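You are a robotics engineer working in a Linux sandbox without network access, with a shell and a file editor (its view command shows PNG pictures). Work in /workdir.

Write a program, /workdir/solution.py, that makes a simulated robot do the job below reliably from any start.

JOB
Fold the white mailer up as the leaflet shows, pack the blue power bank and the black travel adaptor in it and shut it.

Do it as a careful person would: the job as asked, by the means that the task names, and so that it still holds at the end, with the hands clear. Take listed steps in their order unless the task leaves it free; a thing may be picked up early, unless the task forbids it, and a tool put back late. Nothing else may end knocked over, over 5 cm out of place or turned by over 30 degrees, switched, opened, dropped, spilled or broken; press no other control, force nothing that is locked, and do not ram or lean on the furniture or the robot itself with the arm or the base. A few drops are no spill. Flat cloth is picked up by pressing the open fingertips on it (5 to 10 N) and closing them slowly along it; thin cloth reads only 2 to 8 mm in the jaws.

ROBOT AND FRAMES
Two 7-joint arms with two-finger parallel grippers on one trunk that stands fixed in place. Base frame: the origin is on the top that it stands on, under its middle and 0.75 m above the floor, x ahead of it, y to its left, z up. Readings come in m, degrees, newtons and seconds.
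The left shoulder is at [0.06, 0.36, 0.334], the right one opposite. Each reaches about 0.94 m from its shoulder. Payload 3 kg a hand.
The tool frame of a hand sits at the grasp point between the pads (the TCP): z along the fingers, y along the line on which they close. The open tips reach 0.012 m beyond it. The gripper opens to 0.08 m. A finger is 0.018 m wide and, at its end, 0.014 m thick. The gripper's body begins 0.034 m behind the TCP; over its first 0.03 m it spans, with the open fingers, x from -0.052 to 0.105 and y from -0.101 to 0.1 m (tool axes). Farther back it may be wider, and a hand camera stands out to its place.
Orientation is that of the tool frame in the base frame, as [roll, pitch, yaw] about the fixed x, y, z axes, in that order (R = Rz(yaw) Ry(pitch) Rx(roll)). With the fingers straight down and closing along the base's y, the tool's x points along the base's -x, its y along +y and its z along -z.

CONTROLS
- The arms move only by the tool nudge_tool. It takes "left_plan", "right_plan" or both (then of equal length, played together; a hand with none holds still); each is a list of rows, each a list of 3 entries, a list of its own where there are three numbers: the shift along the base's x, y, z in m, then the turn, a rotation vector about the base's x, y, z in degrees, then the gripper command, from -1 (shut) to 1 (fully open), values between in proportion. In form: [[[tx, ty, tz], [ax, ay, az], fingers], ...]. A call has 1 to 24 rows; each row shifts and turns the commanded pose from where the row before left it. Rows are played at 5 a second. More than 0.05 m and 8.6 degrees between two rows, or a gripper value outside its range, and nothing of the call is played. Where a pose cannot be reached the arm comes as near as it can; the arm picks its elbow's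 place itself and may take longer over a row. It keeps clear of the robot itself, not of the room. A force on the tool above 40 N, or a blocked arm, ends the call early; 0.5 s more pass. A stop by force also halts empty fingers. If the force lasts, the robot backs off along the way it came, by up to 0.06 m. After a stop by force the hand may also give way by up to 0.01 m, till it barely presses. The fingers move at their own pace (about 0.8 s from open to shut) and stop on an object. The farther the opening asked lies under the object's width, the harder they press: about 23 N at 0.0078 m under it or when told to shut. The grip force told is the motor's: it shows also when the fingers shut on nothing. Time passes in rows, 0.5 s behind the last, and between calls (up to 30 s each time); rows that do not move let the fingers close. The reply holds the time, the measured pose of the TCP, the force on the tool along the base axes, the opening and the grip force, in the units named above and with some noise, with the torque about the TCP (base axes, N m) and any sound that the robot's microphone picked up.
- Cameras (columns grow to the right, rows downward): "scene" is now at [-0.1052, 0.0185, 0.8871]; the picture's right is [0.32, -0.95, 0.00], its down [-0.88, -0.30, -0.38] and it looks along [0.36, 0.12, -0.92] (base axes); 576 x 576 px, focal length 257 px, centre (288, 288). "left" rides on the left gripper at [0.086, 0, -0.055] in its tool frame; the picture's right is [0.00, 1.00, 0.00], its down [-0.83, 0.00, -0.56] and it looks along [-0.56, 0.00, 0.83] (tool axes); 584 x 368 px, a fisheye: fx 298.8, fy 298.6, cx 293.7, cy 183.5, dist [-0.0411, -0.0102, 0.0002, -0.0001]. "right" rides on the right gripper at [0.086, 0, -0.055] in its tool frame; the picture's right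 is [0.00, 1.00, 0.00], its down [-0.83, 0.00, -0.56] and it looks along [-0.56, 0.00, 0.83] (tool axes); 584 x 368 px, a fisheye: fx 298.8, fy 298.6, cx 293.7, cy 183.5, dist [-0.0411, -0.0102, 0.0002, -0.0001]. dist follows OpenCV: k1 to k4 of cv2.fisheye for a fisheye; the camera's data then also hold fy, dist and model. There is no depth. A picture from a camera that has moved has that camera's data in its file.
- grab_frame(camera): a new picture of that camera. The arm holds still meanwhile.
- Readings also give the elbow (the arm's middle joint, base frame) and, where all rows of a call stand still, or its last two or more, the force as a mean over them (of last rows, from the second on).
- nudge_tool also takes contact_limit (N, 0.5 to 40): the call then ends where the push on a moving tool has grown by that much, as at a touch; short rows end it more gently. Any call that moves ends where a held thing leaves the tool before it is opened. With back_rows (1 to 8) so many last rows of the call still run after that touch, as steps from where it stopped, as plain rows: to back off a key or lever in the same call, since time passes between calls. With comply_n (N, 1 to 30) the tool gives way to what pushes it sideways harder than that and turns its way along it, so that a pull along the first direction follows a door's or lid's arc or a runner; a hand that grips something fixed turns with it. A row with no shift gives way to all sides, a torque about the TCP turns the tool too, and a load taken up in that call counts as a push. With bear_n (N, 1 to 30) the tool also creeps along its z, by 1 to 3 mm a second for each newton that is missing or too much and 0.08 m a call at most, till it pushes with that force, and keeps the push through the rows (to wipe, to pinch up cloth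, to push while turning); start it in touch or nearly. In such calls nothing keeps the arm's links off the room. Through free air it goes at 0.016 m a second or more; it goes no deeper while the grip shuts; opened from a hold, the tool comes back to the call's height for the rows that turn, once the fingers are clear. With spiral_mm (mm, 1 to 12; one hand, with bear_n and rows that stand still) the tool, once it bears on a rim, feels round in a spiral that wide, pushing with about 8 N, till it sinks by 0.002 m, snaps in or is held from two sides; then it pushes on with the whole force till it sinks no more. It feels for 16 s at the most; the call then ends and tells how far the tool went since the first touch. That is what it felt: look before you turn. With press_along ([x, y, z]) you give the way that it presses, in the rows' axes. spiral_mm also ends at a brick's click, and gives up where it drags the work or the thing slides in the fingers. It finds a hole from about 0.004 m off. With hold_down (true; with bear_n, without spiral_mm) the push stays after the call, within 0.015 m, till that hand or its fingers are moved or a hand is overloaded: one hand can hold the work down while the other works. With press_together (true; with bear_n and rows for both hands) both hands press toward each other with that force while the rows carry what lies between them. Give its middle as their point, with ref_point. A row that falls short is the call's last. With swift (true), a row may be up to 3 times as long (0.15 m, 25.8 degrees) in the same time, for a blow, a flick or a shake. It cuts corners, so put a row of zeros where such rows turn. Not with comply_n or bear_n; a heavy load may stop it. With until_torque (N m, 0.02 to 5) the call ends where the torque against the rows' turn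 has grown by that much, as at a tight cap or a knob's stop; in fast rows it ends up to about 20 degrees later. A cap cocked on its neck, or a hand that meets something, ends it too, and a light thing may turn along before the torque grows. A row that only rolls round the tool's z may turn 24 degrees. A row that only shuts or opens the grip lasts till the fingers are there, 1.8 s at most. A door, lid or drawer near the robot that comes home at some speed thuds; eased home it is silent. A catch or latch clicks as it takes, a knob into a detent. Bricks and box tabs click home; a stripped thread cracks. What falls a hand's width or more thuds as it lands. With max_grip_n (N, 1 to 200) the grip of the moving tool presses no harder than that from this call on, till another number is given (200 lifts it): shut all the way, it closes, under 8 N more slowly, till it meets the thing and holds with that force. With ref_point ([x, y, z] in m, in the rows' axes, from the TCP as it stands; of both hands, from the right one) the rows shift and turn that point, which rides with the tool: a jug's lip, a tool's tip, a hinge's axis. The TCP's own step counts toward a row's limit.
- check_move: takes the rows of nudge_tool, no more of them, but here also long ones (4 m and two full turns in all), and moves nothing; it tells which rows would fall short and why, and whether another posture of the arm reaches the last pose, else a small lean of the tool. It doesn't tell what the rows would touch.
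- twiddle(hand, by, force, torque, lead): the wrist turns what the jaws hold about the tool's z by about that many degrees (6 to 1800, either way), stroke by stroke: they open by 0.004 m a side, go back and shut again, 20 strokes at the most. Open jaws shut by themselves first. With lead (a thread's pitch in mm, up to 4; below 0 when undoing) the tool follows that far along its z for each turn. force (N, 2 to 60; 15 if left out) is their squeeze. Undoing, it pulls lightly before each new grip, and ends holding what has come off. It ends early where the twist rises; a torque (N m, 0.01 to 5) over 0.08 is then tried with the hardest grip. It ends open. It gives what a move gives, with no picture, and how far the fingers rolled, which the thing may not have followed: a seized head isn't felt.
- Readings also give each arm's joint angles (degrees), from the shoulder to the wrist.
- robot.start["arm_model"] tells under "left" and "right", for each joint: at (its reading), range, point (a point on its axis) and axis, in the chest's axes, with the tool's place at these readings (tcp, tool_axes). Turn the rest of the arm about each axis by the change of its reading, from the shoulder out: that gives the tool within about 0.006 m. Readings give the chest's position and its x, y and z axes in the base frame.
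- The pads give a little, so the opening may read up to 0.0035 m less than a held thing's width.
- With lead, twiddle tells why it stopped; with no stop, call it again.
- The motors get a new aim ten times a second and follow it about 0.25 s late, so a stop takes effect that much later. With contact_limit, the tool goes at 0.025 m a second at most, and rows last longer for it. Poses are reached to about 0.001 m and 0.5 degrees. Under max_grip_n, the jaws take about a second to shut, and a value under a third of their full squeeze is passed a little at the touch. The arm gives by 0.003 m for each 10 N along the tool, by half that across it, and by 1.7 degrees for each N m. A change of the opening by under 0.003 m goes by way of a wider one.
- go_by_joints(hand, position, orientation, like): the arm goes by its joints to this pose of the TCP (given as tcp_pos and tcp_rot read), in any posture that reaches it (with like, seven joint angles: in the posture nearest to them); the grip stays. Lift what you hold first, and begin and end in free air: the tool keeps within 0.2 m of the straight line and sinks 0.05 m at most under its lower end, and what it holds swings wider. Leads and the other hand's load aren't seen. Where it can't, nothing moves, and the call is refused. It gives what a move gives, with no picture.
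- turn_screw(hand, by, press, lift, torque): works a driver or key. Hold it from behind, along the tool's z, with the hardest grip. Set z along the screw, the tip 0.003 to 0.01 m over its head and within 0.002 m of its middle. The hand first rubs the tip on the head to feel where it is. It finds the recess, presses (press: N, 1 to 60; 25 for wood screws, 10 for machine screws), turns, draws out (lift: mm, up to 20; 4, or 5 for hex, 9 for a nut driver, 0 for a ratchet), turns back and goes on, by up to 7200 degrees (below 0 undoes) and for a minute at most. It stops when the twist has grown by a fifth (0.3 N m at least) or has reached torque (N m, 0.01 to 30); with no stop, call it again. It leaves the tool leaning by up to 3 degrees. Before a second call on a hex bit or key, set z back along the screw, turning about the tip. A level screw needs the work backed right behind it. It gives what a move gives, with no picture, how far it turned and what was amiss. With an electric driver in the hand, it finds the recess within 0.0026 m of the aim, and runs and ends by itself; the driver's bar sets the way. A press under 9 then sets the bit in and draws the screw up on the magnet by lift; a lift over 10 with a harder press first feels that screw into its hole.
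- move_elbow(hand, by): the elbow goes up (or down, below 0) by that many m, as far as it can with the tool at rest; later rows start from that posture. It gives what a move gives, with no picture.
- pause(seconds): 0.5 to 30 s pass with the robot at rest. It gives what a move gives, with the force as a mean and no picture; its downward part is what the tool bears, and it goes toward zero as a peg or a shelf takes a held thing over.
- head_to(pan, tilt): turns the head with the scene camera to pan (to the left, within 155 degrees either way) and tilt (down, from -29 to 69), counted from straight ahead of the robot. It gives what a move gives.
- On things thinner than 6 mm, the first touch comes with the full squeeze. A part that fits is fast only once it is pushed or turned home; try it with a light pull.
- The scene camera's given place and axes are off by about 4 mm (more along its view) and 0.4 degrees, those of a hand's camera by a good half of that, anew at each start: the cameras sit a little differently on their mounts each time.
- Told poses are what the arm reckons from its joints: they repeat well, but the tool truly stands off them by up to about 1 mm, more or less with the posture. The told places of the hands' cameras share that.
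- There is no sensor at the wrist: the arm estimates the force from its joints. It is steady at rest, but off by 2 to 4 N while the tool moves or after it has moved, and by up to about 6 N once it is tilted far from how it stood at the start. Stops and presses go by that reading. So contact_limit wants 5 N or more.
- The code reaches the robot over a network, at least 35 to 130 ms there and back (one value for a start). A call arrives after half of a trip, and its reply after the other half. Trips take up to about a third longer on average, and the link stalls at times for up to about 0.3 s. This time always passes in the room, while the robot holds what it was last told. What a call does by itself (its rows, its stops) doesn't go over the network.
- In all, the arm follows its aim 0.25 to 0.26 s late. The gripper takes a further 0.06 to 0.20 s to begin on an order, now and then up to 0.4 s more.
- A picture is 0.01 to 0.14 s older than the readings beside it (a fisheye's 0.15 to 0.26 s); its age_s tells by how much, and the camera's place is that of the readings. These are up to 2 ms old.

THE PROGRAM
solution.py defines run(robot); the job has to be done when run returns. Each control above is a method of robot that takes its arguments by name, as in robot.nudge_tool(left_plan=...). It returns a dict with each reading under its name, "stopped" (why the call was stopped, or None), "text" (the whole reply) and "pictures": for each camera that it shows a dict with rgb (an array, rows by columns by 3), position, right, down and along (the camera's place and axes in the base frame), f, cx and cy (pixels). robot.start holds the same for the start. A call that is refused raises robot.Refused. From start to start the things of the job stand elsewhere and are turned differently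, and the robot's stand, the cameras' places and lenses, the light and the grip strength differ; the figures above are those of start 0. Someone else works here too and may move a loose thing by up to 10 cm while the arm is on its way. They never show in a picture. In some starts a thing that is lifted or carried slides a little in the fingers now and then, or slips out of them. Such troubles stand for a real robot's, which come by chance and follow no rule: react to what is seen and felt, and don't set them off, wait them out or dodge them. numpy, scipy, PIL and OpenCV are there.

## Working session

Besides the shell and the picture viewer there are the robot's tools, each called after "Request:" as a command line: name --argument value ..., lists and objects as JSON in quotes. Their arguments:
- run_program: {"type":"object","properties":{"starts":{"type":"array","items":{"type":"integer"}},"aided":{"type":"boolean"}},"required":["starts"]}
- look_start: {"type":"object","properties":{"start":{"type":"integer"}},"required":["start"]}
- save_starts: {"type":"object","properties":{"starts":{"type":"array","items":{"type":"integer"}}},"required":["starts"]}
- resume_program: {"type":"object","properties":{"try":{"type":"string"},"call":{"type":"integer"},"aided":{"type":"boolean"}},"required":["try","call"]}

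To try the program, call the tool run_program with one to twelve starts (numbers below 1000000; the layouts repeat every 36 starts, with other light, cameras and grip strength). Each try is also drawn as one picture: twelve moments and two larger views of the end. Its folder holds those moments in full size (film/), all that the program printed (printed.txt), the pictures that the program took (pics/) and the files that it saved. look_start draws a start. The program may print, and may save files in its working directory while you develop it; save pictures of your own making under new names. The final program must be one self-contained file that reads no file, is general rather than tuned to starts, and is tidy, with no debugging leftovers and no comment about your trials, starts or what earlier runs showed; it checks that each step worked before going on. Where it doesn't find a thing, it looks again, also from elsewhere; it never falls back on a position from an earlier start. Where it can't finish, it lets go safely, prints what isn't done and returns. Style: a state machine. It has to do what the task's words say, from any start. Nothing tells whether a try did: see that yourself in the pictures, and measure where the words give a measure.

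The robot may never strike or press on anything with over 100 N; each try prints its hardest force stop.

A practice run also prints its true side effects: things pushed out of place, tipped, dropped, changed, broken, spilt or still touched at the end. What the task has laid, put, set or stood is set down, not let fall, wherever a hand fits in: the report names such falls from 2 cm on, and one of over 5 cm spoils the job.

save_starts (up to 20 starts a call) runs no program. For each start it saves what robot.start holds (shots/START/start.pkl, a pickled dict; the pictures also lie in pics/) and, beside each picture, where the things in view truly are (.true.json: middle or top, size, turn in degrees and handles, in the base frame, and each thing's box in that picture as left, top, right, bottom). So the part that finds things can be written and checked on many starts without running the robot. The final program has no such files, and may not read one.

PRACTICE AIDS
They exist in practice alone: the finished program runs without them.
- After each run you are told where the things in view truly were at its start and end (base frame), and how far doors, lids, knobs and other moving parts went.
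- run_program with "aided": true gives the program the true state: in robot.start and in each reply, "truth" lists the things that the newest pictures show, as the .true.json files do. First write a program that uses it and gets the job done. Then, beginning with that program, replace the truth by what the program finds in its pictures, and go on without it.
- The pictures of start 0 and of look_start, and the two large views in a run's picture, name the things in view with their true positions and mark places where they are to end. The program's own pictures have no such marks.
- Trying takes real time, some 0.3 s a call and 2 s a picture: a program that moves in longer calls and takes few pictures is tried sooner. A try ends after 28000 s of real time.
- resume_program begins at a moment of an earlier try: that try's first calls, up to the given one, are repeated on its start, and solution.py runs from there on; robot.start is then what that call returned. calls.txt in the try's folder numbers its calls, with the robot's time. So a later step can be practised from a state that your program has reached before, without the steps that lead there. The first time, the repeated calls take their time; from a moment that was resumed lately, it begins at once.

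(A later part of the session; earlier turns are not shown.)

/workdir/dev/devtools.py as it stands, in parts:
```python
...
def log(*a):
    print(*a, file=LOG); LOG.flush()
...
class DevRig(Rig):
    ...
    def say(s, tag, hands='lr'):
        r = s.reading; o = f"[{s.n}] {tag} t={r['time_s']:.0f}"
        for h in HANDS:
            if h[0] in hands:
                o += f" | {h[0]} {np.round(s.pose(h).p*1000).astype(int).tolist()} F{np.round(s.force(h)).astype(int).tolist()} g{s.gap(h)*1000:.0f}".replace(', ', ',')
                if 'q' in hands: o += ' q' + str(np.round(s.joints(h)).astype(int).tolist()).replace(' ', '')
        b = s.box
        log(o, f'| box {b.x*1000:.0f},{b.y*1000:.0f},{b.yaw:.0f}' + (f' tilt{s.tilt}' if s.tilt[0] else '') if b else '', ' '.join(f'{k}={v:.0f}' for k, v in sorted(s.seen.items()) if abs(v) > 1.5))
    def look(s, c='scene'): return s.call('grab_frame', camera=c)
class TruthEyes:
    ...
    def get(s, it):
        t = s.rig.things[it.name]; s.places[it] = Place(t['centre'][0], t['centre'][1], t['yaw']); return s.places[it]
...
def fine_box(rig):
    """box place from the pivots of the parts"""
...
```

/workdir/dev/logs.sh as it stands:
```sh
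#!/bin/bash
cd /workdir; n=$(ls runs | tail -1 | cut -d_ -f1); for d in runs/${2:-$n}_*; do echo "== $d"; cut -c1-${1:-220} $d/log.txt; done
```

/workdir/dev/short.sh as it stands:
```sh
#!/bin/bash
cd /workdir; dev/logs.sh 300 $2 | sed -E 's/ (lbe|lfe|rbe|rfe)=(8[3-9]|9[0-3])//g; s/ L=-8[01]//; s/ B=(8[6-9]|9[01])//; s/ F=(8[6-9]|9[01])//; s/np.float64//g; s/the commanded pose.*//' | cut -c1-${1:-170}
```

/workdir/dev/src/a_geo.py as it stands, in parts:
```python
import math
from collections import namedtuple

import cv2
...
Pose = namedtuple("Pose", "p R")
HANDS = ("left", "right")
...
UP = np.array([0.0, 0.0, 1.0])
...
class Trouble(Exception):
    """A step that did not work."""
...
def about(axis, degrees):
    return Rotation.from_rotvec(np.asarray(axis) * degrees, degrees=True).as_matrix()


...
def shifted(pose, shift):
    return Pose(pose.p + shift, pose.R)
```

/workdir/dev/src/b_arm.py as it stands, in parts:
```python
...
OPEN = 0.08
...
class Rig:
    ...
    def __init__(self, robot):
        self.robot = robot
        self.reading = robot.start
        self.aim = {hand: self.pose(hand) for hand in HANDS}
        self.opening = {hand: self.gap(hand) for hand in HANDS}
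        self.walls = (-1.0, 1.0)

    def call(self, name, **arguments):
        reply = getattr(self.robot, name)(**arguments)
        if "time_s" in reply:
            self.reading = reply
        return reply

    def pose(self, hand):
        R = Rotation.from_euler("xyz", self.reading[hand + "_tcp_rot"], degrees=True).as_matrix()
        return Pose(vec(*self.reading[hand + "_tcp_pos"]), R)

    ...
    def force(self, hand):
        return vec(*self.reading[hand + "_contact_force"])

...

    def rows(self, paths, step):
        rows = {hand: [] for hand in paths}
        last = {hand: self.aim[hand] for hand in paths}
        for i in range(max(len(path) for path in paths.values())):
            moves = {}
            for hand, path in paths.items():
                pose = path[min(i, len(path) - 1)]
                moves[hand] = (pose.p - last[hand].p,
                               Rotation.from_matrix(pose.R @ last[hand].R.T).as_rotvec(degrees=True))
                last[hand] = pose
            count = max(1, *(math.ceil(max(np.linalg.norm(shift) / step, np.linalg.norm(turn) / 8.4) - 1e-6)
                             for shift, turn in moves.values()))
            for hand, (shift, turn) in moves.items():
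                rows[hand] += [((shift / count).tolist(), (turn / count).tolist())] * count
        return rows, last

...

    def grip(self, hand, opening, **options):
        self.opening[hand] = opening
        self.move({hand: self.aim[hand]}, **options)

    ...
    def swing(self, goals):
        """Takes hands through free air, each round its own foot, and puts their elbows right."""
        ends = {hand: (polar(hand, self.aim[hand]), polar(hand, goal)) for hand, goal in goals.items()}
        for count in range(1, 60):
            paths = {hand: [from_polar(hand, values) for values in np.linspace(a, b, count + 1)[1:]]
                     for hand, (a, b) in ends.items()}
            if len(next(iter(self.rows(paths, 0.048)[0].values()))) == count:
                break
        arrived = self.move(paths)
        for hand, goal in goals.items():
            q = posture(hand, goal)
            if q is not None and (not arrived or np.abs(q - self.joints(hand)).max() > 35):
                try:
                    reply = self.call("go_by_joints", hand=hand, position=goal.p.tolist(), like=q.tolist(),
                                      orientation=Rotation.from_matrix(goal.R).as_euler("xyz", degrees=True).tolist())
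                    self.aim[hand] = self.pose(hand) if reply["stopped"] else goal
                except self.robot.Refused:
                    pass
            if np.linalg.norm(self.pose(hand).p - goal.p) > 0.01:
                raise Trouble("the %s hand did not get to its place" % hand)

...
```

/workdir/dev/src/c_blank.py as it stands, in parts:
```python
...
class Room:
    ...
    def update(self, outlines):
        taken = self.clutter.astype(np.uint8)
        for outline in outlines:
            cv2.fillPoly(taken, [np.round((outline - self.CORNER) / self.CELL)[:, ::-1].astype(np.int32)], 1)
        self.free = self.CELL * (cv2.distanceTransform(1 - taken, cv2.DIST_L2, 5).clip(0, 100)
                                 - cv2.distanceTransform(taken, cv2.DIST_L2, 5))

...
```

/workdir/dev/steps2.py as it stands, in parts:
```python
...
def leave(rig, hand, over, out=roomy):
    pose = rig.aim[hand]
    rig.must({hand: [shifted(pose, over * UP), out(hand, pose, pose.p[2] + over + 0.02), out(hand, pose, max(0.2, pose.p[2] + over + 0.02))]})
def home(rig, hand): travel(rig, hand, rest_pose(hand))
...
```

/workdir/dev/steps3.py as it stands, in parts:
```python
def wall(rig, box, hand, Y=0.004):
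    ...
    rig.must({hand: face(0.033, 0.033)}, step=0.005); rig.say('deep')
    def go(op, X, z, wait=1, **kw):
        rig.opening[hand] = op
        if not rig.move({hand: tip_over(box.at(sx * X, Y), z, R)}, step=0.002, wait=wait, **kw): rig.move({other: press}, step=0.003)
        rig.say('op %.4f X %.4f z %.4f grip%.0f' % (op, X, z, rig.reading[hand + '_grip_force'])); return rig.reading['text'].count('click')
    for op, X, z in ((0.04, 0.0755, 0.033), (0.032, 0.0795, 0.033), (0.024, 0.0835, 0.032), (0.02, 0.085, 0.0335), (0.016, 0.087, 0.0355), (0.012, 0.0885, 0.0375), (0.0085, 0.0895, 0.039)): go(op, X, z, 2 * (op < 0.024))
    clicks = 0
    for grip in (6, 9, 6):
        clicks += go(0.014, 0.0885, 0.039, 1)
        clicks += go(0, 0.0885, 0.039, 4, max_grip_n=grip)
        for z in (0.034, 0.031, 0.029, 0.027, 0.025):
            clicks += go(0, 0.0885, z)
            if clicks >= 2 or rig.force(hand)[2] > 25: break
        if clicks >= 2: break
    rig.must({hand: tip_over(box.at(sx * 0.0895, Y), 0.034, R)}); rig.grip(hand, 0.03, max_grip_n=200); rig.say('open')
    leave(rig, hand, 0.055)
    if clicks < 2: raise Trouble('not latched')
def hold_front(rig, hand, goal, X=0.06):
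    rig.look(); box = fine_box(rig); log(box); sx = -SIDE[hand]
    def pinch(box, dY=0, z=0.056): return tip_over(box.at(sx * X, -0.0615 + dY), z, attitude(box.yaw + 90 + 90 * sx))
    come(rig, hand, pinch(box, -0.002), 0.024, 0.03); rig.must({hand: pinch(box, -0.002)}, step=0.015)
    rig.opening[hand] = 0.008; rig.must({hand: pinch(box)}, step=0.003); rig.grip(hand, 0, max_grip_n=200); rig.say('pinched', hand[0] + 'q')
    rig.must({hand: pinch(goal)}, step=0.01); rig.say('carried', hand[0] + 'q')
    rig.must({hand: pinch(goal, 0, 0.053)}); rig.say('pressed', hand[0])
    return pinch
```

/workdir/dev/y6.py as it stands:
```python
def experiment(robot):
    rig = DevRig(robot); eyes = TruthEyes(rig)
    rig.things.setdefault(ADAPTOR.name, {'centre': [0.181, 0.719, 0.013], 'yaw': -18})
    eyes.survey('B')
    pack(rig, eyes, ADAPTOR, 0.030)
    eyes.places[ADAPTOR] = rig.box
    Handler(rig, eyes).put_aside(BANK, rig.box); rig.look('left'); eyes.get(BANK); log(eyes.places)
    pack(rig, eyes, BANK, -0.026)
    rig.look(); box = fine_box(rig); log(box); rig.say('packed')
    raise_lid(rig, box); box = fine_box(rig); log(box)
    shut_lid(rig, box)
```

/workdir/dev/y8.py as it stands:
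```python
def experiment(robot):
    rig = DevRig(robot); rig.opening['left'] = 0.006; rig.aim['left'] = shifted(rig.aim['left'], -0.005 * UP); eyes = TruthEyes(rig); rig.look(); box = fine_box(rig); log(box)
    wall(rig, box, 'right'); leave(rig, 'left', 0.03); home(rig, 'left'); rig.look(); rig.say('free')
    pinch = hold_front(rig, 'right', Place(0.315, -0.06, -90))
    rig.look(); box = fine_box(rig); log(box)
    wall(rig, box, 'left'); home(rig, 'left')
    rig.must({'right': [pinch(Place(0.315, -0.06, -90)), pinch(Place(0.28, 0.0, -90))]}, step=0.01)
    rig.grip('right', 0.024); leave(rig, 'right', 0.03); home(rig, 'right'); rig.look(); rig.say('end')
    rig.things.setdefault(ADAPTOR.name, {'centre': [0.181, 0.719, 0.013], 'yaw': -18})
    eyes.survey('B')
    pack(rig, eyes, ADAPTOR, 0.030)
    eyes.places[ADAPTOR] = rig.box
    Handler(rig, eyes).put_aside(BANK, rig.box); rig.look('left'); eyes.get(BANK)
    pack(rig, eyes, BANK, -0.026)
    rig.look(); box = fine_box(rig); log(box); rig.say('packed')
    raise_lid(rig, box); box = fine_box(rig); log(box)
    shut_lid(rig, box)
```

```bash
cd /workdir; python3 - <<'E'
s=open('dev/src/b_arm.py').read()
a=s.index("    def rows(self, paths, step):")
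b=s.index("    def grip(self, hand, opening, **options):")
new='''    def spaced(self, paths, step):
        """The paths cut into poses that lie no more than a row apart."""
        poses = {hand: [self.aim[hand]] for hand in paths}
        for i in range(max(len(path) for path in paths.values())):
            moves = {hand: between(poses[hand][-1], path[min(i, len(path) - 1)]) for hand, path in paths.items()}
            count = max(1, *(math.ceil(max(np.linalg.norm(shift) / step, np.linalg.norm(turn) / 8.4) - 1e-6)
                             for shift, turn in moves.values()))
            for hand, (shift, turn) in moves.items():
                p, R = poses[hand][-1]
                poses[hand] += [Pose(p + shift * k / count, about(turn, k / count) @ R) for k in range(1, count + 1)]
        return {hand: path[1:] for hand, path in poses.items()}

    def play(self, poses, options):
        """Plays poses as rows; gives the number of the row at which it stopped, or None."""
        count = len(next(iter(poses.values())))
        size = math.ceil(count / math.ceil(count / 24))
        for first in range(0, count, size):
            plans = {}
            for hand, path in poses.items():
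                part = [self.aim[hand]] + path[first:first + size]
                fingers = float(np.clip(2 * self.opening[hand] / OPEN - 1, -1, 1))
                plans[hand + "_plan"] = [[v.tolist() for v in between(a, b)] + [fingers] for a, b in zip(part, part[1:])]
                self.aim[hand] = part[-1]
            reply = self.call("nudge_tool", **plans, **options)
            if reply["stopped"] or "out of reach" in reply["text"]:
                self.aim.update({hand: self.pose(hand) for hand in (HANDS if reply["stopped"] else poses)})
                row = re.search(r"in row (\\d+)", reply["stopped"] or "")
                return first + (int(row.group(1)) if row else size) - 1
        return None

    def move(self, paths, step=0.048, wait=0, **options):
        """Plays a pose or a list of poses for each hand named; False if it was stopped or fell short.

        A hand that stands by takes up its press again after a stop. After a mere jolt the rest is tried more slowly.
        """
        paths = {hand: [path] if isinstance(path, Pose) else path for hand, path in paths.items()}
        standing = {hand: self.aim[hand] for hand in HANDS if hand not in paths}
        for attempt in range(3):
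            poses = {hand: path + path[-1:] * wait for hand, path in self.spaced(paths, step).items()}
            row = self.play(poses, options)
            if row is None:
                return True
            self.stop = self.reading["stopped"] or "out of reach"
            jolt = max(np.linalg.norm(self.force(hand)) for hand in HANDS) < 30 and "passed its limit" in self.stop
            for hand, press in standing.items():
                for _ in range(3):
                    if np.linalg.norm(self.aim[hand].p - press.p) > 0.0005:
                        self.play(self.spaced({hand: [press]}, 0.0015), {})
            if "contact_limit" in options or not (jolt or "left the tool" in self.stop):
                break
            off = sum(np.linalg.norm([pose.p - self.aim[hand].p for pose in path[:row + 1]], axis=1)
                      for hand, path in poses.items())
            paths = {hand: path[int(np.argmin(off)):] for hand, path in poses.items()}
            step = min(step, 0.02) / 2
        return False

    def must(self, paths, **options):
        if not self.move(paths, **options):
            raise Trouble("a move was stopped or fell short")

    def feel(self, hand, pose, step=0.001, limit=5):
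        """Moves a hand toward a pose; True if it touched something on the way."""
        return not self.move({hand: pose}, step=step, contact_limit=limit)

'''
s=s[:a]+new+s[b:]
s=s.replace("self.rows(paths, 0.048)[0].values()","self.spaced(paths, 0.048).values()").replace("        self.walls = (-1.0, 1.0)\n","        self.walls = (-1.0, 1.0)\n        self.stop = None\n")
open('dev/src/b_arm.py','w').write(s)
s=open('dev/src/a_geo.py').read()
s=s.replace("import math\n","import math\nimport re\n")
s=s.rstrip()+'''


def between(a, b):
    """The shift and the turn that lead from one pose to another."""
    return b.p - a.p, Rotation.from_matrix(b.R @ a.R.T).as_rotvec(degrees=True)


'''
open('dev/src/a_geo.py','w').write(s)
s=open('dev/steps3.py').read()
s=s.replace("rig.must({hand: pinch(goal, 0, 0.053)});","rig.must({hand: pinch(goal, 0, 0.053)}, step=0.001);")
s=s.replace("        clicks += go(0.014, 0.0885, 0.039, 1)\n","        clicks += go(0.014, 0.0895, 0.039, 1)\n        if clicks >= 2: break\n")
open('dev/steps3.py','w').write(s)
s=open('dev/y8.py').read()
s=s.replace("""    rig = DevRig(robot); rig.opening['left'] = 0.006; rig.aim['left'] = shifted(rig.aim['left'], -0.005 * UP); eyes = TruthEyes(rig); rig.look(); box = fine_box(rig); log(box)
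    wall(rig, box, 'right'); leave(rig, 'left', 0.03); home(rig, 'left'); rig.look(); rig.say('free')
""","""    rig = DevRig(robot); eyes = TruthEyes(rig)
""")
open('dev/z1.py','w').write(s)
E
grep -n "rows(" dev/src/*.py; cat runs/065_start9/calls.txt | tail -12 | cut -c1-150; dev/build.sh dev/steps.py dev/steps2.py dev/steps3.py dev/steps4.py dev/z1.py
```

```text
268 507.9 s nudge_tool
269 509.2 s nudge_tool
270 511.1 s go_by_joints
271 511.1 s grab_frame
272 511.2 s grab_frame
273 513.7 s go_by_joints
274 515.3 s nudge_tool
275 516.2 s nudge_tool
276 517.5 s nudge_tool
277 518.5 s nudge_tool
278 521.9 s nudge_tool
279 522.8 s nudge_tool
```

Request:
resume_program --try "065_start9" --call 271 --aided true

```text
start 9: the program ran to its end; ended at 744 s after 160 calls; force stops 1, the hardest at 40 N; side effects: none; picture: runs/066_start9/film.png
truly, at the start (base frame, m): white mailer middle [0.078, 0.155, 0.002], turned -91.0 degrees; blue power bank middle [0.261, 0.551, 0.011], turned 72.0 degrees; white mailer inside top [0.082, 0.155, 0.003], turned -91.0 degrees; black travel adaptor middle [0.256, -0.165, 0.013], turned 87.0 degrees; yellow long-sleeved t-shirt middle [0.565, 0.044, 0.024], its own corners (two of the hem, then the upper outer ends) [[0.627, 0.084, 0.009], [0.631, 0.043, 0.006], [0.601, -0.035, 0.008], [0.488, 0.052, 0.006]], the middle of its top edge [0.589, -0.039, 0.006], 18% lying open; red t-shirt middle [0.552, 0.34, 0.023], its own corners (two of the hem, then the upper outer ends) [[0.636, 0.308, 0.007], [0.553, 0.295, 0.026], [0.521, 0.387, 0.006], [0.629, 0.224, 0.006]], the middle of its top edge [0.461, 0.346, 0.008], 25% lying open; laundry tray middle [0.56, 0.19, 0.02], turned -90.0 degrees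; white mailer tuck flap middle [0.365, 0.149, 0.002], turned to -0.0 degrees (shut 90.0, open 0.0); mailer leaflet middle [0.591, 0.748, 0.133], turned -91.0 degrees; white mailer left lid wing middle [0.275, 0.26, 0.002], turned to 0.0 degrees (shut 90.0, open 0.0); white mailer right lid wing middle [0.27, 0.041, 0.002], turned to 0.0 degrees (shut 90.0, open 0.0); white mailer lid middle [0.272, 0.151, 0.002], turned to -0.0 degrees (shut 90.0, open 0.0); white mailer left back ear middle [0.177, 0.271, 0.002], turned to 0.0 degrees (shut 90.0, open 0.0); white mailer left inner wall middle [0.082, 0.364, 0.002], turned to 0.0 degrees (shut 90.0, open 0.0); white mailer right back ear middle [0.171, 0.035, 0.002], turned to 0.0 degrees (shut 90.0, open 0.0)
truly, at the end (base frame, m): white mailer middle [0.267, -0.002, 0.002], turned -90.0 degrees; blue power bank middle [0.271, 0.025, 0.014], turned -89.0 degrees; black travel adaptor middle [0.273, -0.032, 0.016], turned -90.0 degrees; white mailer lid middle [0.27, -0.002, 0.088], turned to 76.9 degrees (shut 90.0, open 0.0); white mailer tuck flap middle [0.21, -0.001, 0.068], turned to 100.2 degrees (shut 90.0, open 0.0); white mailer front wall middle [0.206, -0.001, 0.038], turned to 89.8 degrees (shut 90.0, open 0.0); white mailer right lid wing middle [0.263, -0.084, 0.061], turned to 89.0 degrees (shut 90.0, open 0.0); white mailer right wall top middle [0.267, -0.092, 0.075], turned to 82.2 degrees (shut 90.0, open 0.0); white mailer left wall top middle [0.268, 0.088, 0.075], turned to 80.3 degrees (shut 90.0, open 0.0); white mailer right front ear middle [0.233, -0.092, 0.037], turned to 89.6 degrees (shut 90.0, open 0.0); white mailer left front ear middle [0.234, 0.089, 0.037], turned to 89.6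 degrees (shut 90.0, open 0.0); white mailer right inner wall middle [0.267, -0.088, 0.039], turned to 97.2 degrees (shut 90.0, open 0.0); white mailer left inner wall middle [0.268, 0.085, 0.04], turned to 99.0 degrees (shut 90.0, open 0.0); white mailer back wall middle [0.328, -0.002, 0.038], turned to 90.5 degrees (shut 90.0, open 0.0); white mailer right outer wall middle [0.267, -0.095, 0.038], turned to 89.7 degrees (shut 90.0, open 0.0); white mailer left outer wall middle [0.268, 0.092, 0.038], turned to 89.7 degrees (shut 90.0, open 0.0)
truly, parts that move: white mailer tuck flap turns from 90 (shut) to 0 (open) degrees: -0 at the start, -0 to 112.7 on the way, 100.2 at the end; white mailer left lid wing turns from 90 (shut) to 0 (open) degrees: 0 at the start, 0 to 89.2 on the way, 89 at the end; white mailer right lid wing turns from 90 (shut) to 0 (open) degrees: 0 at the start, 0 to 89.2 on the way, 89 at the end; white mailer lid turns from 90 (shut) to 0 (open) degrees: -0 at the start, -79.7 to 91.8 on the way, 76.9 at the end; white mailer left back ear turns from 90 (shut) to 0 (open) degrees: 0 at the start, 0 to 91 on the way, 89.5 at the end; white mailer left inner wall turns from 90 (shut) to 0 (open) degrees: 0 at the start, 0 to 104.3 on the way, 99 at the end; white mailer right back ear turns from 90 (shut) to 0 (open) degrees: 0 at the start, 0 to 90 on the way, 89.5 at the end; white mailer left front ear turns from 90 (shut) to 0 (open) degrees: 86.4 at the start, 85.6 to 93.8 on the way, 89.6 at the end
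```

```bash
cd /workdir; dev/short.sh 160 | sed -E 's/ r(i|o|t)=(9[0-9]|8[0-3])//g'
```

```text
== runs/066_start9
Place(x=(0.29735418067189506), y=(0.07799663044528171), yaw=-89.02452160845999)
[6] pinched t=518 | r [236,17,68] F[1,-1,1] g3 q[61,12,3,152,-3,15,-24] | box 297,78,-89 lw=86 rw=88
[7] carried t=522 | r [253,-120,68] F[1,0,-1] g3 q[50,2,1,172,0,6,-39] | box 315,-61,-90 lw=86 rw=88
[8] pressed t=523 | r [254,-120,68] F[-1,1,7] g3 | box 315,-61,-90 lw=86 rw=88
Place(x=(0.3154), y=(-0.06060000000000001), yaw=-89.64528521409947)
[11] over t=528 | l [313,201,15] F[0,0,0] g0 q[34,17,-2,170,-3,-6,-49] | box 315,-61,-90 rw=88
z0 0.00010000000000000113 [-0.3  2.4  7.6]
[0.3133 0.201  0.0135] [0.6 0.7 0.6]
   [14] nudge_tool stopped in row 11 (left hand): the force on the tool changed by as much as was asked; 
[15] touched t=534 | l [313,193,13] F[1,4,0] g0 | r [253,-120,68] F[2,-4,6] g3 | box 314,-60,-90 rw=88
err 0.00044548996575513605
[16] pushed t=536 | l [313,193,14] F[2,8,-1] g0 | r [253,-120,68] F[0,-7,9] g3 | box 314,-61,-90 rw=88
[17] up t=537 | l [314,191,26] F[2,8,0] g0 | box 314,-61,-90 li=3 lo=3 lt=3 rw=88
[18] leaned t=538 | l [316,189,25] F[2,9,0] g0 q[30,14,3,160,-2,21,-48] | box 314,-62,-90 li=5 lt=5 rw=88
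cA [-0.009  -0.0145  0.0124] cB [-0.0085  0.0138  0.0062]
[19] handed t=540 | l [318,189,24] F[2,7,2] g0 | box 314,-62,-90 li=5 lt=5 rw=88
[20] upright t=542 | l [316,190,20] F[1,8,2] g0 q[32,16,0,168,-6,-4,-52] | box 314,-62,-90 li=5 lt=5 rw=88
[21] 10,15 t=543 | l [315,182,53] F[2,5,0] g0 | box 315,-62,-90 li=11 lo=7 lt=12 rw=88
[22] 19,26 t=544 | l [315,164,85] F[-2,5,0] g0 | box 315,-61,-90 li=14 lo=16 lt=18 rw=88
[24] held t=550 | l [315,88,142] F[1,3,1] g0 | box 315,-61,-90 li=11 lo=55 lt=24 lw=86
[25] rest t=555 | l [317,204,54] F[0,0,1] g0 q[15,6,11,171,-20,3,45] | box 316,-60,-90 lo=22 lt=9 rw=88
[26] 75,46 t=560 | l [320,36,140] F[1,2,-1] g0 | box 316,-61,-90 li=7 lo=84 lt=18 lw=86
[31] down t=569 | l [320,19,77] F[0,1,2] g65 | r [254,-120,68] F[1,-2,6] g3 | box 316,-61,-90 li=11 lo=90 lt=94 lw=86
   [34] nudge_tool stopped in row 3 (right hand): the force on the tool passed its limit at 40 N (the readings are from after the 
[36] deep t=576 | l [320,11,46] F[1,-1,3] g48 | r [254,-120,67] F[0,-2,7] g3 | box 316,-61,-90 li=40 lo=89 lt=98 lw=86
[37] op 0.0400 X 0.0755 z 0.0330 grip1 t=578 | l [320,15,46] F[0,-1,1] g44 | r [254,-119,67] F[1,0,5] g3 | box 315,-60,-90 li=43 lo=90 lt=99 lw=86 r
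   [38] nudge_tool stopped in row 2 (left hand): the held thing left the tool; 
[40] op 0.0320 X 0.0795 z 0.0330 grip1 t=581 | l [320,18,46] F[-1,-2,0] g32 | r [254,-120,67] F[1,0,6] g3 | box 315,-60,-90 li=52 lo=90 lt=99 lw=86 
[41] op 0.0240 X 0.0835 z 0.0320 grip2 t=582 | l [320,22,45] F[0,-2,-1] g24 | r [254,-119,67] F[1,0,7] g3 | box 315,-60,-90 li=62 lo=90 lt=99 lw=86 
[42] op 0.0200 X 0.0850 z 0.0335 grip9 t=584 | l [320,24,46] F[1,1,-1] g21 | r [254,-120,67] F[0,-1,6] g3 | box 315,-61,-90 li=72 lo=89 lt=92 lw=86 
[43] op 0.0160 X 0.0870 z 0.0355 grip14 t=586 | l [320,26,48] F[-1,-1,-3] g18 | r [254,-120,68] F[1,0,8] g3 | box 315,-60,-90 li=83 lo=89 lt=84 lw=86 ro=9
[44] op 0.0120 X 0.0885 z 0.0375 grip13 t=588 | l [320,28,49] F[1,1,-2] g14 | r [254,-120,68] F[0,0,6] g3 | box 316,-60,-90 tilt(1, 0.003) li=100 lo=90 lt=73 lw
[45] op 0.0085 X 0.0895 z 0.0390 grip6 t=589 | l [320,29,50] F[1,4,-4] g10 | r [254,-120,67] F[0,-2,6] g3 | box 316,-60,-90 tilt(1, 0.003) li=104 lo=90 lt=76 lw
   [46] nudge_tool  heard: click, click
[46] op 0.0140 X 0.0895 z 0.0390 grip0 t=591 | l [321,29,49] F[1,1,1] g14 | r [254,-120,67] F[0,0,4] g3 | box 316,-61,-90 li=99 lo=90 lt=80 lw=86 rt
[48] open t=593 | l [320,28,46] F[1,1,0] g30 | r [254,-120,67] F[1,1,2] g3 | box 316,-61,-90 li=99 lo=90 lt=80 lw=86
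[55] end t=604 | l [420,360,260] F[0,1,0] g30 | r [420,-360,261] F[1,1,0] g24 | box 280,-1,-90 lo=90 lt=80 lw=86 rw=88
[67] picked 0.050 t=614 | l [181,719,74] F[-1,1,-1] g49 q[-39,9,-28,159,18,14,-12] | box 280,-1,-90 L=-79 T=92 rw=88
Place(x=(0.27977524681130445), y=(-0.001038490370255312), yaw=-89.89257487095503)
[71] over t=620 | l [284,-31,124] F[0,1,0] g49 q[30,8,29,147,-8,27,66] | box 280,-1,-90 L=-79 li=99 lo=90 lt=80 rw=88
[73] in t=624 | l [284,-31,51] F[0,1,0] g49 | box 280,-1,-90 L=-79 li=99 lo=90 lt=80
   [74] nudge_tool stopped in row 10 (left hand): the force on the tool changed by as much as was asked; 
[75] low t=628 | l [284,-32,43] F[1,1,1] g49 | box 279,-2,-90 L=-79 li=99 lo=90 lt=80
{'name': 'black travel adaptor', 'centre': [0.285, -0.032, 0.016], 'size': [0.05, 0.056, 0.026], 'yaw': -90.0, 'tilt': 0, 'foot_top_z': [0.003, 0.029]}
   [90] nudge_tool stopped in row 5 (left hand): the force on the tool changed by as much as was asked; 
[102] picked 0.054 t=664 | l [180,721,70] F[1,1,-2] g54 q[-71,9,0,159,0,13,-181] | box 279,-2,-90 L=-79 T=92 rw=88
Place(x=(0.27917507161688415), y=(-0.0018840033992024129), yaw=-89.39734377348424)
[107] over t=673 | l [282,24,120] F[0,0,-2] g54 q[47,1,9,156,0,23,57] | box 279,-2,-90 L=-79 li=99 lo=90 lt=80 lw=86
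[109] in t=677 | l [283,24,51] F[-1,0,-1] g54 | box 279,-2,-90 li=99 lo=90 lt=80
   [110] nudge_tool stopped in row 10 (left hand): the force on the tool changed by as much as was asked; 
[110] low t=679 | l [283,24,43] F[0,0,-1] g54 | box 279,-2,-90 li=99 lo=90 lt=80
{'name': 'blue power bank', 'centre': [0.283, 0.024, 0.014], 'size': [0.054, 0.1, 0.022], 'yaw': -89.0, 'tilt': 0, 'foot_top_z': [0.003, 0.025]}
Place(x=(0.2793333333333334), y=(-0.001666666666666668), yaw=-89.69360837772929)
[116] packed t=686 | l [419,360,260] F[0,0,0] g60 | r [420,-360,260] F[1,0,0] g24 | box 279,-2,-90 lo=90 lt=80 lw=86 rw=88
[119] behind t=691 | r [487,0,72] F[0,1,2] g0 q[32,33,5,112,12,53,28] | box 279,-2,-90 L=-79 T=92 li=99 lt=80 lw=86 rw=88
[120] pressed t=692 | r [473,0,77] F[2,0,0] g0 | box 279,-2,-90 L=-79 T=92 li=99 lt=80 lw=86 rw=88
[121] lam 15 t=693 | r [467,0,101] F[2,-2,1] g0 | box 279,-2,-90 L=-71 T=92 li=99 lt=80 lw=86 rw=88
[122] lam 25 t=694 | r [460,-1,121] F[2,0,0] g0 | box 278,-2,-90 L=-61 T=92 li=99 lt=80 lw=86 rw=88
[123] lam 35 t=695 | r [450,0,140] F[2,0,-1] g0 | box 277,-2,-90 L=-52 T=92 li=99 lt=80 lw=86 rw=88
[124] lam 45 t=696 | r [437,0,156] F[0,-1,-1] g0 | box 275,-2,-90 L=-43 T=92 li=99 lt=80 lw=86 rw=88
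[125] lam 55 t=697 | r [421,-1,170] F[1,-1,-1] g0 | box 274,-2,-90 L=-33 T=92 li=99 lt=80 lw=86 rw=88
[126] lam 65 t=698 | r [402,0,181] F[2,1,0] g0 | box 274,-2,-90 L=-23 T=92 li=99 lo=90 lt=80 lw=86 rw=88
[127] lam 75 t=699 | r [384,-1,187] F[2,0,0] g0 | box 274,-2,-90 L=-13 T=92 li=99 lo=90 lt=80 lw=86 rw=88
[128] lam 85 t=700 | r [365,-1,191] F[2,0,-1] g0 | box 274,-2,-90 L=-3 T=92 li=99 lo=90 lt=80 lw=86 rw=88
[129] lam 95 t=701 | r [346,-1,190] F[2,0,0] g0 | box 274,-2,-90 L=7 T=92 li=99 lo=90 lt=80 lw=86 rw=88
[130] lam 105 t=702 | r [328,-1,188] F[1,0,1] g0 | box 274,-2,-90 L=17 T=92 li=99 lo=90 lt=80 lw=86 rw=88
[131] held t=706 | r [328,-1,188] F[2,0,1] g0 q[37,3,11,137,17,55,36] | box 274,-2,-90 L=17 T=92 li=99 lo=90 lt=80 lw=86 rw=88
[134] free t=708 | r [392,-1,234] F[1,0,-1] g0 | box 274,-2,-90 L=-5 T=92 li=99 lo=90 lt=80 lw=86 rw=88
Place(x=(0.27432638876655324), y=(-0.0018844912305238312), yaw=-90.32147520837798)
[135] over t=711 | r [322,-2,245] F[2,0,0] g80 q[40,-11,14,145,3,46,-39] | box 274,-2,-90 L=-5 T=92 li=99 lo=90 lt=80 lw=86 rw=88
[136] astride t=713 | r [322,-2,185] F[1,0,0] g80 | box 274,-2,-90 L=-5 T=92 li=99 lo=90 lt=80 lw=86 rw=88
[137] lam 100 t=715 | r [283,-2,181] F[3,-1,0] g80 | box 274,-2,-90 L=14 T=92 li=99 lo=90 lt=80 lw=86 rw=88
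[138] lam 110 t=716 | r [268,-2,171] F[2,0,0] g80 | box 274,-2,-90 L=24 T=92 li=99 lo=90 lt=80 lw=86 rw=88
[139] lam 120 t=718 | r [257,-2,160] F[1,0,1] g80 | box 274,-2,-90 L=34 T=92 li=99 lt=80 lw=87 rw=88
[140] lam 130 t=719 | r [249,-2,147] F[1,0,0] g80 | box 274,-2,-90 L=44 T=92 li=99 lt=80 lw=88 rw=88
[141] lam 134 t=720 | r [250,-2,141] F[1,0,0] g72 | box 274,-2,-90 L=48 T=92 li=99 lt=80 lw=88 rw=88
[142] lam 136 t=721 | r [254,-2,138] F[1,0,1] g64 | box 273,-2,-91 L=49 T=93 li=99 lt=80 lw=88 rw=88
[143] lam 138 t=722 | r [259,-2,134] F[1,1,1] g56 | box 273,-2,-90 L=50 T=106 li=99 lt=80 lw=88 rw=88
[144] lam 143 t=724 | r [258,-1,128] F[0,0,4] g56 | box 273,-2,-90 L=54 T=110 li=99 lo=90 lt=80 lw=88 rw=88
[145] lam 147 t=724 | r [258,-2,122] F[1,-1,4] g56 | box 273,-2,-90 L=58 T=113 li=99 lt=80 lw=89 rw=89
[146] lam 151 t=725 | r [256,-2,119] F[2,-1,4] g56 | box 273,-2,-90 L=62 T=112 li=99 lt=80 lw=89 rw=89
[147] lam 156 t=726 | r [253,-2,114] F[0,0,4] g56 | box 273,-2,-90 L=67 T=111 li=99 lt=80 lw=89 rw=89
[148] lam 158 t=727 | r [249,-2,111] F[3,-1,2] g64 | box 273,-2,-90 L=68 T=103 li=99 lt=80 lw=89 rw=89
[149] lam 160 t=728 | r [244,-2,109] F[2,0,2] g72 | box 271,-2,-90 L=69 T=103 li=99 lt=80 lw=89 rw=89
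[150] lam 163 t=730 | r [237,-2,107] F[2,-1,2] g80 | box 268,-2,-90 L=70 T=103 li=99 lt=80 lw=89 rw=89
[151] lam 168 t=731 | r [234,-2,103] F[4,0,3] g80 | box 267,-2,-90 L=75 T=101 li=99 lt=80 lw=89 rw=89
[152] lam 173 t=732 | r [232,-2,96] F[2,1,3] g80 | box 267,-2,-90 L=81 T=98 li=99 lt=80 lw=89 rw=89
[153] lam 177 t=733 | r [232,-2,92] F[0,-1,3] g80 | box 267,-2,-90 L=85 T=94 li=99 lt=80 lw=89 rw=89
[154] lam 180 t=734 | r [232,-2,88] F[0,0,3] g80 | box 267,-2,-90 L=89 T=93 li=99 lt=80 lw=89 rw=89
[155] lam 183 t=734 | r [232,-2,86] F[0,0,5] g80 | box 267,-2,-90 L=92 T=93 li=99 lt=80 lw=89 rw=89
[156] held t=738 | r [232,-2,86] F[0,0,5] g80 q[45,8,18,156,-9,17,-19] | box 267,-2,-90 L=92 T=93 li=99 lt=80 lw=89 rw=89
[157] up t=740 | r [231,-2,114] F[0,-1,-1] g80 | box 267,-2,-90 L=77 T=100 li=99 lt=80 lw=89 rw=89
[160] free t=744 | r [232,-2,114] F[0,-1,-1] g80 | box 267,-2,-90 L=77 T=100 li=99 lo=90 lt=80 rw=89
```

View /workdir/runs/066_start9/film.png

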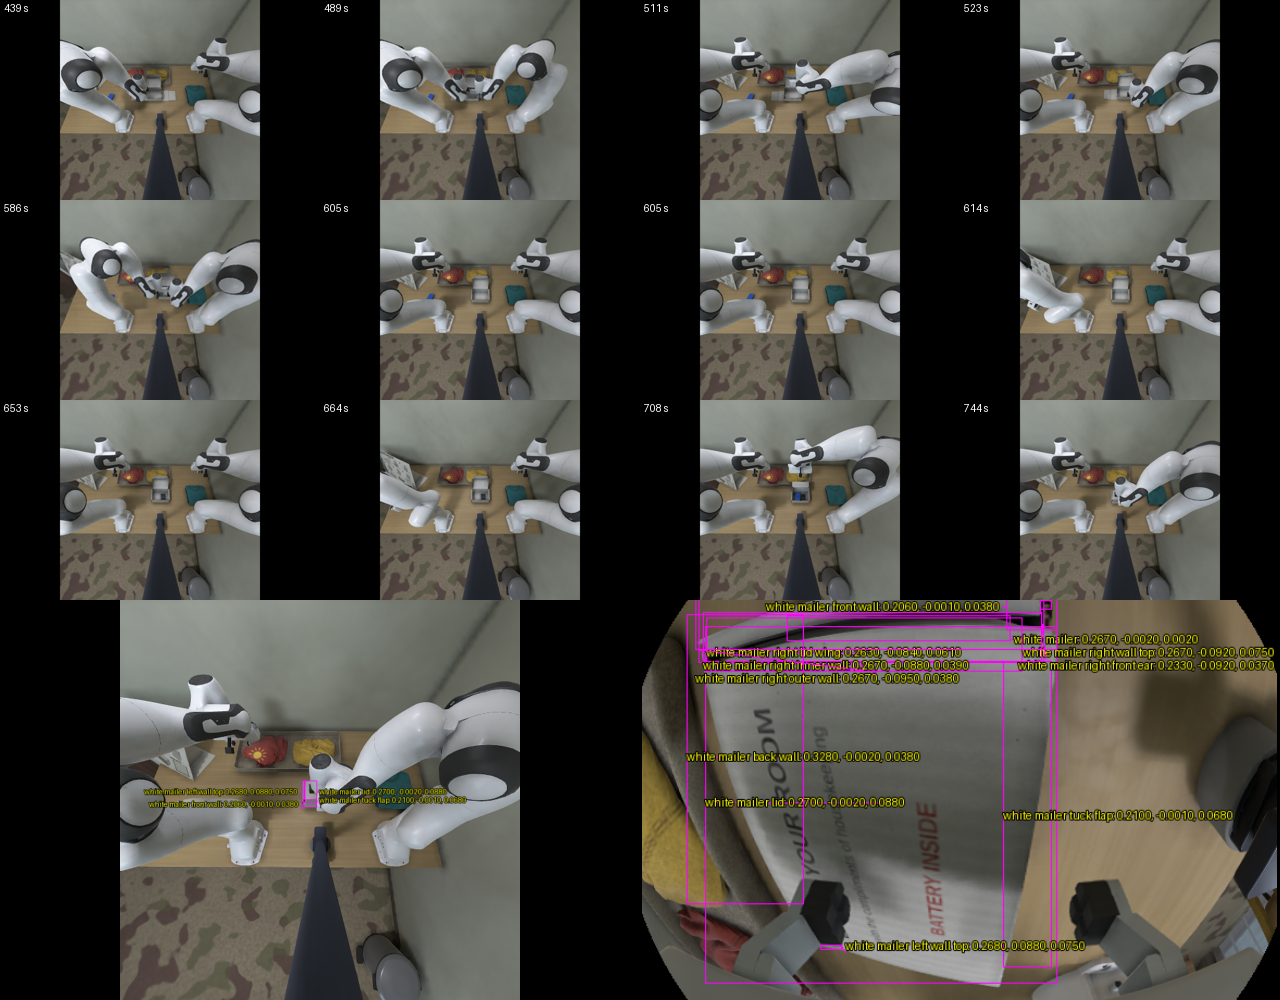

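```bash
cd /workdir; ls tmp | head -50; ls runs/066_start9/pics | tail; tail -32 runs/066_start9/calls.txt | tr '\n' ';'; python3 - <<'E'
import json
t=json.load(open('shots/9/pics/'+sorted(f for f in __import__('os').listdir('shots/9/pics') if f.endswith('scene.true.json'))[0]))
th=t if isinstance(t,list) else t.get('things',t)
for x in th:
    if 'mailer' in x['name'] and any(k in x['name'] for k in ('tuck','lid','leaflet','inside')) or x['name']=='white mailer': print(x)
E
```

```text
a.png
b.png
log.txt
m.png
m0.png
m12.png
m18.png
m24.png
m30.png
m6.png
t.py
442_left.json
442_left.png
445_scene.json
445_scene.png
463_scene.json
463_scene.png
488_right.json
488_right.png
489_scene.json
489_scene.png
400 701.0 s nudge_tool;401 702.0 s nudge_tool;402 705.5 s pause;403 706.9 s nudge_tool;404 708.3 s nudge_tool;405 708.4 s grab_frame;406 711.1 s nudge_tool;407 712.9 s nudge_tool;408 715.1 s nudge_tool;409 716.4 s nudge_tool;410 717.8 s nudge_tool;411 719.2 s nudge_tool;412 720.4 s nudge_tool;413 721.3 s nudge_tool;414 722.3 s nudge_tool;415 723.5 s nudge_tool;416 724.4 s nudge_tool;417 725.4 s nudge_tool;418 726.4 s nudge_tool;419 727.3 s nudge_tool;420 728.3 s nudge_tool;421 729.5 s nudge_tool;422 730.6 s nudge_tool;423 731.6 s nudge_tool;424 732.6 s nudge_tool;425 733.6 s nudge_tool;426 734.5 s nudge_tool;427 738.1 s pause;428 740.3 s nudge_tool;429 743.8 s pause;430 743.9 s grab_frame;431 744.0 s grab_frame;{'name': 'white mailer', 'centre': [0.078, 0.155, 0.002], 'size': [0.186, 0.123, 0.003], 'yaw': -91.0, 'tilt': 0, 'foot_top_z': [0.0, 0.003], 'box': [247, 298, 308, 351]}
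{'name': 'white mailer inside', 'top': [0.082, 0.155, 0.003], 'size': [0.142, 0.096], 'yaw': -91.0}
{'name': 'white mailer tuck flap', 'centre': [0.365, 0.149, 0.002], 'handles': [[0.39, 0.148, 0.002]], 'moves': 'turns', 'axis': [-0.02, -1.0, 0.0], 'pivot': [0.332, 0.149, 0.002], 'now': -0.0, 'shut_open': [90.0, 0.0], 'box': [290, 249, 330, 276]}
{'name': 'mailer leaflet', 'centre': [0.591, 0.748, 0.133], 'size': [0.42, 0.193, 0.265], 'yaw': -91.0, 'tilt': 0, 'foot_top_z': [0.0, 0.265], 'box': [185, 155, 262, 205]}
{'name': 'white mailer left lid wing', 'centre': [0.275, 0.26, 0.002], 'handles': [[0.287, 0.288, 0.002]], 'moves': 'turns', 'axis': [1.0, -0.02, 0.0], 'pivot': [0.272, 0.233, 0.002], 'now': 0.0, 'shut_open': [90.0, 0.0], 'box': [267, 259, 288, 283]}
{'name': 'white mailer right lid wing', 'centre': [0.27, 0.041, 0.002], 'handles': [[0.281, 0.012, 0.002]], 'moves': 'turns', 'axis': [-1.0, 0.02, 0.0], 'pivot': [0.268, 0.069, 0.002], 'now': 0.0, 'shut_open': [90.0, 0.0], 'box': [314, 278, 338, 303]}
{'name': 'white mailer lid', 'centre': [0.272, 0.151, 0.002], 'moves': 'turns', 'axis': [-0.02, -1.0, 0.0], 'pivot': [0.212, 0.152, 0.002], 'now': -0.0, 'shut_open': [90.0, 0.0], 'box': [275, 260, 326, 302]}
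```

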